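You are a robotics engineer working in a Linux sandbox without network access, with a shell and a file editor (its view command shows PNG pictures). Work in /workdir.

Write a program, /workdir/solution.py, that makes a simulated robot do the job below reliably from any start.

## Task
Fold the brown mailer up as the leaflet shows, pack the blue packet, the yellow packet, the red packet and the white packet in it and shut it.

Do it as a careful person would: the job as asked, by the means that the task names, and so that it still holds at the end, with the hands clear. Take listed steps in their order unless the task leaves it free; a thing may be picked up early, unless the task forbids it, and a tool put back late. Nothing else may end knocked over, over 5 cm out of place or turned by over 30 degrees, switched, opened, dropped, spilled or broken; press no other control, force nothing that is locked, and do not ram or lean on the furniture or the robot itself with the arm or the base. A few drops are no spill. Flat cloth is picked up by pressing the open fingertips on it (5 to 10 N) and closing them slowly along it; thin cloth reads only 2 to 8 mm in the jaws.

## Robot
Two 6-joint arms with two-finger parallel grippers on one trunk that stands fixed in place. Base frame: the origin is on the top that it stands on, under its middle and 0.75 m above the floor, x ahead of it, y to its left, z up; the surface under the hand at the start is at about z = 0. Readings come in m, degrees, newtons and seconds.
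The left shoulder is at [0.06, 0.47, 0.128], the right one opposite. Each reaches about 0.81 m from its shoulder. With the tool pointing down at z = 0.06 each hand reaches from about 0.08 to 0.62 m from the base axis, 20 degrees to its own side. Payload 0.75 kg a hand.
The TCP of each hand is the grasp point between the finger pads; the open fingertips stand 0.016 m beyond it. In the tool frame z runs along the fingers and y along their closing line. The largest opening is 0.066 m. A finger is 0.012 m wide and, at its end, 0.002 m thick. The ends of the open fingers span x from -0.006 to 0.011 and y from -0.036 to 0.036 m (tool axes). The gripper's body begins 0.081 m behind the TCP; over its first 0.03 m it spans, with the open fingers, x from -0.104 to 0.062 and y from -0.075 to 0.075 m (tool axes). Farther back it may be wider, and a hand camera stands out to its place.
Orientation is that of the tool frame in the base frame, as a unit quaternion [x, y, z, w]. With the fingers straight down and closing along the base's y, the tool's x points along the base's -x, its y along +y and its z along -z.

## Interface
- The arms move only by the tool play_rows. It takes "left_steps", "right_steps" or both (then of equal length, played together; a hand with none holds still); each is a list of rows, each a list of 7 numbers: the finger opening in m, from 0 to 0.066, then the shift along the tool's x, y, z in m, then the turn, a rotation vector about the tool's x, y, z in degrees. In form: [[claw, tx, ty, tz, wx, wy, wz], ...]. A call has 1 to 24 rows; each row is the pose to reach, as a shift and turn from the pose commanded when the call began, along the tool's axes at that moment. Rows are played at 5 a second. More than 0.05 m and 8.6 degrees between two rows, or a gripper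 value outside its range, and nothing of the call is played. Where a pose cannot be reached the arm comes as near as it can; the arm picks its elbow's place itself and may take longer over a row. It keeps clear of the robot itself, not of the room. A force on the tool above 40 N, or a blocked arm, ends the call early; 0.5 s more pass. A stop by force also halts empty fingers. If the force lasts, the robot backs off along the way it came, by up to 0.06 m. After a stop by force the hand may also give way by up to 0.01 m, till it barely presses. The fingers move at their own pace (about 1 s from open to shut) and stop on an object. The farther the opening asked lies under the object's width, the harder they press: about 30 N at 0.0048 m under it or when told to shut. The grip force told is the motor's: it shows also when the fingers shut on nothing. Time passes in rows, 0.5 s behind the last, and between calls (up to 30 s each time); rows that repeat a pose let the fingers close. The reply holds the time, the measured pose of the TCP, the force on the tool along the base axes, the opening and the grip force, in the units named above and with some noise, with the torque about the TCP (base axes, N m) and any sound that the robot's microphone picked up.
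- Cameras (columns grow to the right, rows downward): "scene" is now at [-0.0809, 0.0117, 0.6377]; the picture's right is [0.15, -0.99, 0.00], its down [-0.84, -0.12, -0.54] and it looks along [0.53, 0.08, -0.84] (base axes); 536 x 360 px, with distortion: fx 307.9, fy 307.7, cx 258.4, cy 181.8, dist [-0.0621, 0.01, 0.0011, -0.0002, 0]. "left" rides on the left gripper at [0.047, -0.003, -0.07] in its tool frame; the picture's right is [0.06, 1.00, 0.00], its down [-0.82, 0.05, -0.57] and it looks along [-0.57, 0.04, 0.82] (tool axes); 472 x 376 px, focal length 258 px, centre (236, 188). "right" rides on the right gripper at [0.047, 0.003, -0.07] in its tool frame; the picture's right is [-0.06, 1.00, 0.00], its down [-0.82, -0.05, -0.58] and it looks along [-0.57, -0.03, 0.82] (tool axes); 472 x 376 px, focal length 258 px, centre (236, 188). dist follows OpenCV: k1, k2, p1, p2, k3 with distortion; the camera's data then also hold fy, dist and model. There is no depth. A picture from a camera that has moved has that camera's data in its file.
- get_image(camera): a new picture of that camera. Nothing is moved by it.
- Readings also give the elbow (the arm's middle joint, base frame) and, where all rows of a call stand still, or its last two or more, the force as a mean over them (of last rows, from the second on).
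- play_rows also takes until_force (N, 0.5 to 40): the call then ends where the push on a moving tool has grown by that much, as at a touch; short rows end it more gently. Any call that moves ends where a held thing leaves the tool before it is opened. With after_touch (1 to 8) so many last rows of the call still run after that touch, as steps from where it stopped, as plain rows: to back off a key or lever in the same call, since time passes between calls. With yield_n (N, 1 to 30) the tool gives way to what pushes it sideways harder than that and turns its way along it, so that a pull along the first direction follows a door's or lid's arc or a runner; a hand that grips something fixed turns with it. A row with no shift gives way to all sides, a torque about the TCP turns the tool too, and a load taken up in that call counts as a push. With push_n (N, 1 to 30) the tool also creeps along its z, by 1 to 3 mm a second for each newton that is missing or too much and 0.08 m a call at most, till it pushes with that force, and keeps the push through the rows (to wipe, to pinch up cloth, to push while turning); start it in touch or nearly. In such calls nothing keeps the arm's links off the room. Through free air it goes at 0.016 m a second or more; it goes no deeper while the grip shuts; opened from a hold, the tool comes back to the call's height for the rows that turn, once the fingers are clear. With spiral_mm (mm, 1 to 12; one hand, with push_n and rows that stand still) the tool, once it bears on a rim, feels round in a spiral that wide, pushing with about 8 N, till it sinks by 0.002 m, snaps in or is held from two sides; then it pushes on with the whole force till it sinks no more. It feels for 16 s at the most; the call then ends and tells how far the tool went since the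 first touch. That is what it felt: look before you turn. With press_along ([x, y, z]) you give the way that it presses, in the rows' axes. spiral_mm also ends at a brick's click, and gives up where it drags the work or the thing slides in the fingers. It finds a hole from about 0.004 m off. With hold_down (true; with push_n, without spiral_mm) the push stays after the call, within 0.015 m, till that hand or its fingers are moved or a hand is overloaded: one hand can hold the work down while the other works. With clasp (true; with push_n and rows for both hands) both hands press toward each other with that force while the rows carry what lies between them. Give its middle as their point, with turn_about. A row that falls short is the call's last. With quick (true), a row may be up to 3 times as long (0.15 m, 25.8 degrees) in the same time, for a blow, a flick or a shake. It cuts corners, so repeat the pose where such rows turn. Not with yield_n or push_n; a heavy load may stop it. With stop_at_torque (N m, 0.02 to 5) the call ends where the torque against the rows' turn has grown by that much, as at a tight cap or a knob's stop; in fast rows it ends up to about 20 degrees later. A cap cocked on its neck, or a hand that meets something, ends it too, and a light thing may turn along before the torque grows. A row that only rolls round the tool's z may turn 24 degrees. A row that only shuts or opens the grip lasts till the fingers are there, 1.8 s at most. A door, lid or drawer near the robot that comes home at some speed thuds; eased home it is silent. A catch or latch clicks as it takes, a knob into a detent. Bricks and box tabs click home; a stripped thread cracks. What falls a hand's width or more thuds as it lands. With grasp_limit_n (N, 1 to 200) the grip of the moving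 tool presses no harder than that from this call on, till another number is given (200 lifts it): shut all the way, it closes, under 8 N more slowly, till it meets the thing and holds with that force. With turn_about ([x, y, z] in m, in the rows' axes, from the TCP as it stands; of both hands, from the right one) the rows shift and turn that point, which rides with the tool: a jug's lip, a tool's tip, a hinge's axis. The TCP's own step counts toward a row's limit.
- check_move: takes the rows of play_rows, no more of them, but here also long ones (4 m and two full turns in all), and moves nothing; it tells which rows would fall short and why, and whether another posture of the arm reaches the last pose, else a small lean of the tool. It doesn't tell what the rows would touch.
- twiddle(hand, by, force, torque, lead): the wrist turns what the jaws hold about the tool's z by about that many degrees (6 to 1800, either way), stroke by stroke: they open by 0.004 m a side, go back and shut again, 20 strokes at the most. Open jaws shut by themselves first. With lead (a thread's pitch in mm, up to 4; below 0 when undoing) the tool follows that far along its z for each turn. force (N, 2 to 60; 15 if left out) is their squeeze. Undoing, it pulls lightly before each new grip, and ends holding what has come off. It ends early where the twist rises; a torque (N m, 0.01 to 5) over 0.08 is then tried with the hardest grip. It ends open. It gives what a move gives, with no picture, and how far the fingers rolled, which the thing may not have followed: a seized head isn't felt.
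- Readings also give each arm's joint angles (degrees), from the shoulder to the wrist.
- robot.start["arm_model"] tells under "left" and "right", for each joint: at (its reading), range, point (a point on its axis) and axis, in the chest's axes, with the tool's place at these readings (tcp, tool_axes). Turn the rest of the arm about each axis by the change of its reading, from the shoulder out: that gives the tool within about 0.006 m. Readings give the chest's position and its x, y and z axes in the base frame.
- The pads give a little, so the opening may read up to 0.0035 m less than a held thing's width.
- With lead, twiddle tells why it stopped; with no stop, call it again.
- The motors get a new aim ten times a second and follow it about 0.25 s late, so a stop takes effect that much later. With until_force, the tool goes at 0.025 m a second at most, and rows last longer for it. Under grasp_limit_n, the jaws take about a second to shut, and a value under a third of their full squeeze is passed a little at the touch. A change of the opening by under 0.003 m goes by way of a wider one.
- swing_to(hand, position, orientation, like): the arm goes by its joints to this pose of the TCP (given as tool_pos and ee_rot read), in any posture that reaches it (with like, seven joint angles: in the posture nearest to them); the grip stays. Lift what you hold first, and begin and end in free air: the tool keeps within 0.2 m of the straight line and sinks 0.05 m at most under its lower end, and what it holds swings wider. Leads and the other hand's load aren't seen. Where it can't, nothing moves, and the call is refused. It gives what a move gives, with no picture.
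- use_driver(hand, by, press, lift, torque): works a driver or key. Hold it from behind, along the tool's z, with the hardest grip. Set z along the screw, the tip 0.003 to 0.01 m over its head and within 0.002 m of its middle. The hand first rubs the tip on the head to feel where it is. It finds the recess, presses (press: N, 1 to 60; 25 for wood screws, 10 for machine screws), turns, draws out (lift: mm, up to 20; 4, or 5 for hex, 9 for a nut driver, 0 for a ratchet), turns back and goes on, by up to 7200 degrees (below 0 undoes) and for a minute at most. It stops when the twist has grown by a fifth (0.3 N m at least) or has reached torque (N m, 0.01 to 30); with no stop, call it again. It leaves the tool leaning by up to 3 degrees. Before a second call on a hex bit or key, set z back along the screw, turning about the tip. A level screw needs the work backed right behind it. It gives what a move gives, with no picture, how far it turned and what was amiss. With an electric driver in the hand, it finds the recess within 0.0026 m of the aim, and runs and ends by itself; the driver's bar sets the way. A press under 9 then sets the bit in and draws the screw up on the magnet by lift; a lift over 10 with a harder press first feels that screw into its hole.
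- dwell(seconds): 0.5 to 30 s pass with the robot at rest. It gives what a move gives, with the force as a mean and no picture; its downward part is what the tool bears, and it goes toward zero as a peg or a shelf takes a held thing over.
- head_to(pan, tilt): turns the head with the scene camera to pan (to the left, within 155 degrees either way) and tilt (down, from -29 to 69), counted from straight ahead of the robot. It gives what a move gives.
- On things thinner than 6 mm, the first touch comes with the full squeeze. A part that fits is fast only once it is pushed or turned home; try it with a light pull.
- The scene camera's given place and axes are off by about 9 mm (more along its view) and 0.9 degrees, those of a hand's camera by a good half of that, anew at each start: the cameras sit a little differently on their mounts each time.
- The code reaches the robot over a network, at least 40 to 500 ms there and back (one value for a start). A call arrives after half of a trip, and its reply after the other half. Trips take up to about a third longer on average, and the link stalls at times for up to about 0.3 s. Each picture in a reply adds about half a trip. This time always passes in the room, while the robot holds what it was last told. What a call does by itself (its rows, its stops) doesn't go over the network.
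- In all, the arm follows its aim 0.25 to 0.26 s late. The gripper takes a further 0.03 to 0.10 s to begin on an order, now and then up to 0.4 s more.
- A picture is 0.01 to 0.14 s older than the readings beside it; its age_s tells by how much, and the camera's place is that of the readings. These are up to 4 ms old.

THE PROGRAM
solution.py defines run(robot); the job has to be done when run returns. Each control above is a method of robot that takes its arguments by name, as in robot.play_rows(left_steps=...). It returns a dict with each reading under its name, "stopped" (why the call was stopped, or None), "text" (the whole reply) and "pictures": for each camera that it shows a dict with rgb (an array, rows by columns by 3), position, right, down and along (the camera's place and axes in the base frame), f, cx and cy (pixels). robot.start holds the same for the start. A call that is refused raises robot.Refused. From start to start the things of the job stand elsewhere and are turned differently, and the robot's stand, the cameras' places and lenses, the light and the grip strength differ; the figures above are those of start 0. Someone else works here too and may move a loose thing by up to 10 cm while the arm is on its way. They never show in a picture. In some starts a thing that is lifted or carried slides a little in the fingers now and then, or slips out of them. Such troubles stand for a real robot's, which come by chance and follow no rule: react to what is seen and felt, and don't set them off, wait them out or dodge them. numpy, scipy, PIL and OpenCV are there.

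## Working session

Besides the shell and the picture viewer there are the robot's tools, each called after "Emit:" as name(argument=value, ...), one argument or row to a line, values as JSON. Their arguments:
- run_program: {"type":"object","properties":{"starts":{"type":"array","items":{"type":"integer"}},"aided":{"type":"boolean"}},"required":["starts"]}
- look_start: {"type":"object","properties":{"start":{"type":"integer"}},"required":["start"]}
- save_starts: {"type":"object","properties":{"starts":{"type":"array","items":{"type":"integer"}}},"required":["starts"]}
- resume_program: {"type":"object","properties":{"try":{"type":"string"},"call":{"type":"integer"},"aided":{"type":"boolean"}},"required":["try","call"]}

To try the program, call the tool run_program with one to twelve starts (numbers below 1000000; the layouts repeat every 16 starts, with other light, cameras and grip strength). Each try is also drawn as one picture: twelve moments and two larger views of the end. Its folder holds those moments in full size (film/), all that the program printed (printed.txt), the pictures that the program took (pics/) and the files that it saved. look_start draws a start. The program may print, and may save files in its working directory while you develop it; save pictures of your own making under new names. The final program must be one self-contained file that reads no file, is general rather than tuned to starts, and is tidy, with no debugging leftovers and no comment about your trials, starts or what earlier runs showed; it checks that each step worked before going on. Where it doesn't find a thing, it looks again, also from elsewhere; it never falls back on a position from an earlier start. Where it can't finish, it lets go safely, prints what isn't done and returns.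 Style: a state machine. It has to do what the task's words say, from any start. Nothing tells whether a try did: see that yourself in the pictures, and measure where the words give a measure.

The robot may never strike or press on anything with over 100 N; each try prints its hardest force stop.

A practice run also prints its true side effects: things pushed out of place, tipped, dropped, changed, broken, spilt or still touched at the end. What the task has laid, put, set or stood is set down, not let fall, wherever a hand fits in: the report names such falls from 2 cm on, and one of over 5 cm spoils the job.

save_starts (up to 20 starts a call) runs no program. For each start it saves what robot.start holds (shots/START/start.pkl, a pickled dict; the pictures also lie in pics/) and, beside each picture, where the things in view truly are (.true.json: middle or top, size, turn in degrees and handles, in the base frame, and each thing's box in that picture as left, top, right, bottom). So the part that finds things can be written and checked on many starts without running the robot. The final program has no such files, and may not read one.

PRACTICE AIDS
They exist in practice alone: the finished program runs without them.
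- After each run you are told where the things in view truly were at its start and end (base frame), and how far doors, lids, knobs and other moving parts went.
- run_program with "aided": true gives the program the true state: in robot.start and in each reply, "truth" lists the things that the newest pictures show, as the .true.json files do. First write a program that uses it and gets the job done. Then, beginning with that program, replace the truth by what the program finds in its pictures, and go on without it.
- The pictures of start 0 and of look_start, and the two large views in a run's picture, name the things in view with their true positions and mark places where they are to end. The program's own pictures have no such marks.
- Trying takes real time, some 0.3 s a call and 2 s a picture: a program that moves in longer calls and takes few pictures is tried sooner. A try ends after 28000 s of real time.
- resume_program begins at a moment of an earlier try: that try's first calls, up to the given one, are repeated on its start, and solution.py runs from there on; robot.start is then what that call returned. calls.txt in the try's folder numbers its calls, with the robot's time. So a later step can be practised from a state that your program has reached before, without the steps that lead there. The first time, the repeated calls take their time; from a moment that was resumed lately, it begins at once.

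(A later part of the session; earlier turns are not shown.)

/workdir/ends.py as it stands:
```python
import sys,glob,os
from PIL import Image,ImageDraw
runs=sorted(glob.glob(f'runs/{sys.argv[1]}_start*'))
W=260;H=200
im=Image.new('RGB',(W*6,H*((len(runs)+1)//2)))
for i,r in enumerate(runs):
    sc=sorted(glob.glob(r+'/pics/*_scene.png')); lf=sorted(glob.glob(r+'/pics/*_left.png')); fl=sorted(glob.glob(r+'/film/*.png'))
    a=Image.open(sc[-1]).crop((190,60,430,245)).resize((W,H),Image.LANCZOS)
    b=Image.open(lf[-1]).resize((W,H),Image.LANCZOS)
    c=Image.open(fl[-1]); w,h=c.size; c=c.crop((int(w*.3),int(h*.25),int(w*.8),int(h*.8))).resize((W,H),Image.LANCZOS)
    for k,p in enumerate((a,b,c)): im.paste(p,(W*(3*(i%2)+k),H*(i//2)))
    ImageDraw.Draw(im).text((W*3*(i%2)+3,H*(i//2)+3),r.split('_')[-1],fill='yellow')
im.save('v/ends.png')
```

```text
truly, at the start (base frame, m): brown mailer middle [0.066, 0.284, 0.002], turned -93.0 degrees; blue packet middle [0.497, 0.398, 0.008], turned 20.0 degrees; brown mailer inside top [0.07, 0.284, 0.003], turned -93.0 degrees; yellow packet middle [0.121, -0.051, 0.008], turned 117.0 degrees; red packet middle [0.456, 0.298, 0.008], turned -72.0 degrees; white packet middle [0.365, 0.043, 0.008], turned -46.0 degrees; brown mailer right lid wing middle [0.254, 0.152, 0.002], turned to 0.0 degrees (shut 90.0, open 0.0); brown mailer left lid wing middle [0.269, 0.393, 0.002], turned to 0.0 degrees (shut 90.0, open 0.0); brown mailer right back ear middle [0.154, 0.144, 0.002], turned to 0.0 degrees (shut 90.0, open 0.0); teal dryer arm middle [0.475, 0.548, 0.008], turned -173.0 degrees; leaflet middle [0.534, -0.107, 0.133], turned -86.0 degrees; brown mailer tuck flap middle [0.352, 0.267, 0.002], turned to -0.0 degrees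 (shut 90.0, open 0.0); brown mailer left back ear middle [0.17, 0.413, 0.002], turned to 0.0 degrees (shut 90.0, open 0.0); brown mailer right inner wall middle [0.053, 0.076, 0.002], turned to 0.0 degrees (shut 90.0, open 0.0); wide steel spring middle [0.2, -0.235, 0.01], turned -70.0 degrees; brown mailer right wall top middle [0.055, 0.11, 0.002], turned to 0.0 degrees (shut 90.0, open 0.0)
truly, at the end (base frame, m): white neck cover middle [0.275, -0.26, 0.007], turned -78.0 degrees; wide steel spring middle [0.2, -0.235, 0.01], turned -70.0 degrees; black grip pad middle [0.195, -0.305, 0.004], turned -105.0 degrees; large grey hook middle [0.301, -0.376, 0.005], turned -10.0 degrees; white hanger lever middle [0.094, -0.216, 0.004], turned -85.0 degrees; brown mailer right wall top middle [0.229, -0.022, 0.064], turned to 94.2 degrees (shut 90.0, open 0.0); blue hanger jaw middle [0.074, -0.293, 0.012], turned -96.0 degrees; brown mailer left wall top middle [0.244, 0.187, 0.064], turned to 91.6 degrees (shut 90.0, open 0.0); brown mailer right outer wall middle [0.229, -0.026, 0.033], turned to 89.6 degrees (shut 90.0, open 0.0); brown mailer right inner wall middle [0.229, -0.019, 0.033], turned to 85.1 degrees (shut 90.0, open 0.0); brown mailer right lid wing middle [0.229, -0.013, 0.039], turned to 93.5 degrees (shut 90.0, open 0.0); teal dryer arm middle [0.475, 0.548, 0.008], turned -173.0 degrees; brown mailer left outer wall middle [0.244, 0.191, 0.033], turned to 89.6 degrees (shut 90.0, open 0.0); brown mailer left inner wall middle [0.244, 0.184, 0.033], turned to 87.7 degrees (shut 90.0, open 0.0); brown mailer left lid wing middle [0.243, 0.179, 0.039], turned to 90.5 degrees (shut 90.0, open 0.0); leaflet middle [0.534, -0.107, 0.133], turned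 -86.0 degrees
truly, parts that move: brown mailer right lid wing turns from 90 (shut) to 0 (open) degrees: 0 at the start, 0 to 172 on the way, 93.5 at the end; brown mailer left lid wing turns from 90 (shut) to 0 (open) degrees: 0 at the start, 0 to 172 on the way, 90.5 at the end; brown mailer right back ear turns from 90 (shut) to 0 (open) degrees: 0 at the start, -34.9 to 166.4 on the way, 89.6 at the end; brown mailer tuck flap turns from 90 (shut) to 0 (open) degrees: -0 at the start, -1.8 to 119.1 on the way, 88.7 at the end; brown mailer left back ear turns from 90 (shut) to 0 (open) degrees: 0 at the start, -1.1 to 169.5 on the way, 89.6 at the end; brown mailer right inner wall turns from 90 (shut) to 0 (open) degrees: 0 at the start, 0 to 110.2 on the way, 85.1 at the end; brown mailer right wall top turns from 90 (shut) to 0 (open) degrees: 0 at the start, 0 to 98.2 on the way, 94.2 at the end; brown mailer lid turns from 90 (shut) to 0 (open) degrees: -0 at the start, -2.7 to 90.8 on the way, 90.8 at the end
The mailer is folded, packed and shut.

start 150443: the program ran to its end; ended at 1302 s after 560 calls; force stops 0; side effects: none; picture: runs/122_start150443/film.png
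truly, at the start (base frame, m): brown mailer middle [0.165, 0.229, 0.002], turned -85.0 degrees; blue packet middle [0.563, 0.28, 0.008], turned 70.0 degrees; brown mailer inside top [0.169, 0.229, 0.003], turned -85.0 degrees; yellow packet middle [0.333, -0.043, 0.008], turned -66.0 degrees; red packet middle [0.482, 0.286, 0.011], turned -107.0 degrees; white packet middle [0.323, 0.052, 0.008], turned 69.0 degrees; brown mailer right back ear middle [0.272, 0.102, 0.002], turned to 0.0 degrees (shut 90.0, open 0.0); brown mailer right inner wall middle [0.182, 0.02, 0.002], turned to 0.0 degrees (shut 90.0, open 0.0); brown mailer right wall top middle [0.179, 0.054, 0.002], turned to 0.0 degrees (shut 90.0, open 0.0); brown mailer right outer wall middle [0.176, 0.089, 0.002], turned to 0.0 degrees (shut 90.0, open 0.0); brown mailer right lid wing middle [0.37, 0.124, 0.002], turned to 0.0 degrees (shut 90.0, open 0.0); brown mailer right front ear middle [0.079, 0.086, 0.002], turned to -0.0 degrees (shut 90.0, open 0.0); leaflet middle [0.527, -0.111, 0.133], turned -92.0 degrees; brown mailer back wall middle [0.263, 0.236, 0.002], turned to -0.0 degrees (shut 90.0, open 0.0); brown mailer lid middle [0.359, 0.244, 0.002], turned to -0.0 degrees (shut 90.0, open 0.0); brown mailer left lid wing middle [0.351, 0.364, 0.002], turned to 0.0 degrees (shut 90.0, open 0.0)
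truly, at the end (base frame, m): white neck cover middle [0.275, -0.26, 0.007], turned -78.0 degrees; wide steel spring middle [0.2, -0.235, 0.01], turned -70.0 degrees; black grip pad middle [0.195, -0.305, 0.004], turned -105.0 degrees; large grey hook middle [0.301, -0.376, 0.005], turned -10.0 degrees; white hanger lever middle [0.094, -0.216, 0.004], turned -85.0 degrees; brown mailer right wall top middle [0.224, -0.023, 0.064], turned to 92.9 degrees (shut 90.0, open 0.0); blue hanger jaw middle [0.074, -0.293, 0.012], turned -96.0 degrees; brown mailer left wall top middle [0.237, 0.187, 0.064], turned to 91.9 degrees (shut 90.0, open 0.0); brown mailer right outer wall middle [0.224, -0.026, 0.033], turned to 89.6 degrees (shut 90.0, open 0.0); brown mailer right inner wall middle [0.225, -0.019, 0.033], turned to 86.4 degrees (shut 90.0, open 0.0); brown mailer right lid wing middle [0.224, -0.014, 0.039], turned to 90.6 degrees (shut 90.0, open 0.0); teal dryer arm middle [0.475, 0.548, 0.008], turned -173.0 degrees; brown mailer left outer wall middle [0.237, 0.191, 0.033], turned to 89.6 degrees (shut 90.0, open 0.0); brown mailer left inner wall middle [0.236, 0.184, 0.033], turned to 87.5 degrees (shut 90.0, open 0.0); brown mailer left lid wing middle [0.236, 0.179, 0.039], turned to 89.7 degrees (shut 90.0, open 0.0); leaflet middle [0.527, -0.111, 0.133], turned -92.0 degrees
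truly, parts that move: brown mailer right back ear turns from 90 (shut) to 0 (open) degrees: 0 at the start, -33 to 165.6 on the way, 89.6 at the end; brown mailer right inner wall turns from 90 (shut) to 0 (open) degrees: 0 at the start, 0 to 109.6 on the way, 86.4 at the end; brown mailer right wall top turns from 90 (shut) to 0 (open) degrees: 0 at the start, 0 to 98.1 on the way, 92.9 at the end; brown mailer right outer wall turns from 90 (shut) to 0 (open) degrees: 0 at the start, 0 to 90.4 on the way, 89.6 at the end; brown mailer right lid wing turns from 90 (shut) to 0 (open) degrees: 0 at the start, 0 to 172 on the way, 90.6 at the end; brown mailer right front ear turns from 90 (shut) to 0 (open) degrees: -0 at the start, -36.3 to 170 on the way, 89.5 at the end; brown mailer back wall turns from 90 (shut) to 0 (open) degrees: -0 at the start, -0.5 to 140.7 on the way, 91.2 at the end; brown mailer lid turns from 90 (shut) to 0 (open) degrees: -0 at the start, -2.5 to 90.8 on the way, 90.8 at the end
pack: the blue packet was not gripped
The mailer is folded, packed and shut.

start 150493: the program ran to its end; ended at 1272 s after 562 calls; force stops 0; side effects: none; picture: runs/122_start150493/film.png
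truly, at the start (base frame, m): brown mailer middle [0.215, 0.248, 0.002], turned -67.0 degrees; blue packet middle [0.568, 0.38, 0.008], turned -21.0 degrees; brown mailer inside top [0.218, 0.25, 0.003], turned -67.0 degrees; yellow packet middle [0.104, -0.054, 0.008], turned -47.0 degrees; red packet middle [0.304, -0.067, 0.008], turned 98.0 degrees; white packet middle [0.545, 0.187, 0.008], turned 44.0 degrees; leaflet middle [0.494, -0.56, 0.133], turned -90.0 degrees; large grey hook middle [0.301, -0.376, 0.005], turned -10.0 degrees; white neck cover middle [0.275, -0.26, 0.007], turned -78.0 degrees; black grip pad middle [0.195, -0.305, 0.004], turned -105.0 degrees; white hanger frame middle [0.157, -0.56, 0.01], turned -90.0 degrees; brown mailer lid middle [0.393, 0.325, 0.002], turned to 0.0 degrees (shut 90.0, open 0.0); brown mailer left lid wing middle [0.347, 0.437, 0.002], turned to 0.0 degrees (shut 90.0, open 0.0); brown mailer back wall middle [0.305, 0.287, 0.002], turned to -0.0 degrees (shut 90.0, open 0.0); small grey hook middle [0.28, -0.708, 0.006], turned 10.0 degrees; brown mailer left back ear middle [0.25, 0.41, 0.002], turned to 0.0 degrees (shut 90.0, open 0.0)
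truly, at the end (base frame, m): white neck cover middle [0.275, -0.26, 0.007], turned -78.0 degrees; wide steel spring middle [0.2, -0.235, 0.01], turned -70.0 degrees; black grip pad middle [0.195, -0.305, 0.004], turned -105.0 degrees; large grey hook middle [0.301, -0.376, 0.005], turned -10.0 degrees; brown mailer right wall top middle [0.229, -0.02, 0.064], turned to 93.1 degrees (shut 90.0, open 0.0); white hanger lever middle [0.094, -0.216, 0.004], turned -85.0 degrees; blue hanger jaw middle [0.074, -0.293, 0.012], turned -96.0 degrees; brown mailer left wall top middle [0.242, 0.19, 0.065], turned to 91.0 degrees (shut 90.0, open 0.0); brown mailer right outer wall middle [0.228, -0.023, 0.033], turned to 89.6 degrees (shut 90.0, open 0.0); brown mailer right inner wall middle [0.229, -0.016, 0.033], turned to 86.2 degrees (shut 90.0, open 0.0); brown mailer right lid wing middle [0.229, -0.011, 0.039], turned to 90.5 degrees (shut 90.0, open 0.0); teal dryer arm middle [0.475, 0.548, 0.008], turned -173.0 degrees; brown mailer left outer wall middle [0.242, 0.194, 0.033], turned to 89.6 degrees (shut 90.0, open 0.0); brown mailer left inner wall middle [0.242, 0.186, 0.033], turned to 88.4 degrees (shut 90.0, open 0.0); brown mailer left lid wing middle [0.241, 0.182, 0.039], turned to 90.3 degrees (shut 90.0, open 0.0); leaflet middle [0.522, -0.085, 0.133], turned -90.0 degrees
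truly, parts that move: brown mailer lid turns from 90 (shut) to 0 (open) degrees: 0 at the start, -2.2 to 90.8 on the way, 90.8 at the end; brown mailer left lid wing turns from 90 (shut) to 0 (open) degrees: 0 at the start, 0 to 172 on the way, 90.3 at the end; brown mailer back wall turns from 90 (shut) to 0 (open) degrees: -0 at the start, -0.6 to 140.1 on the way, 91.2 at the end; brown mailer left back ear turns from 90 (shut) to 0 (open) degrees: 0 at the start, -1.1 to 169.9 on the way, 89.6 at the end; brown mailer left outer wall turns from 90 (shut) to 0 (open) degrees: 0 at the start, 0 to 90.4 on the way, 89.6 at the end; brown mailer left wall top turns from 90 (shut) to 0 (open) degrees: 0 at the start, 0 to 98.2 on the way, 91 at the end; brown mailer left inner wall turns from 90 (shut) to 0 (open) degrees: 0 at the start, 0 to 109.6 on the way, 88.4 at the end; brown mailer tuck flap turns from 90 (shut) to 0 (open) degrees: -0 at the start, -1.7 to 117.5 on the way, 88.7 at the end
spread blank: the yellow packet was not gripped
The mailer is folded, packed and shut.
```

```bash
cd /workdir && python3 ends.py 122
```

```text
(no output)
```

View /workdir/v/ends.png

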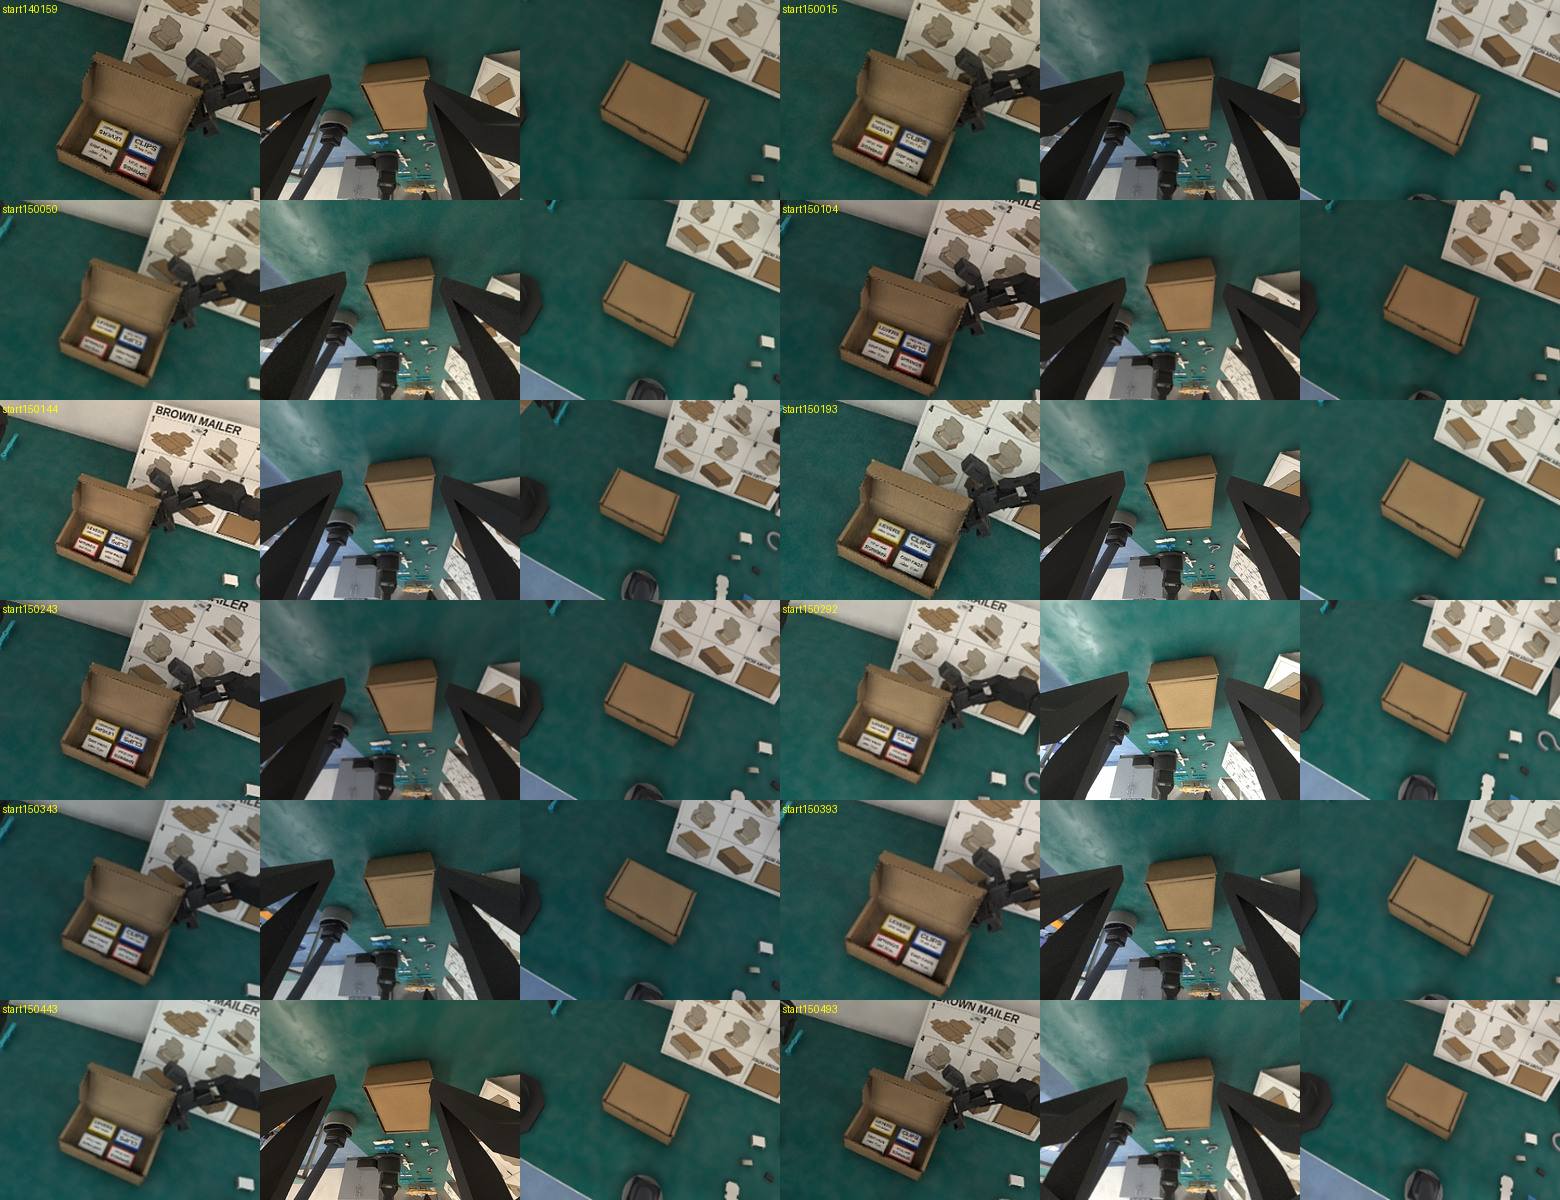

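```bash
cd /workdir && cmp solution.py solution_122.py && echo same && python -m py_compile solution.py && echo compiles && wc -l solution.py && grep -nE "open\(|pickle|truth|imwrite|np\.save|np\.load|\.save\(" solution.py | head
```

```text
same
compiles
1989 solution.py
```

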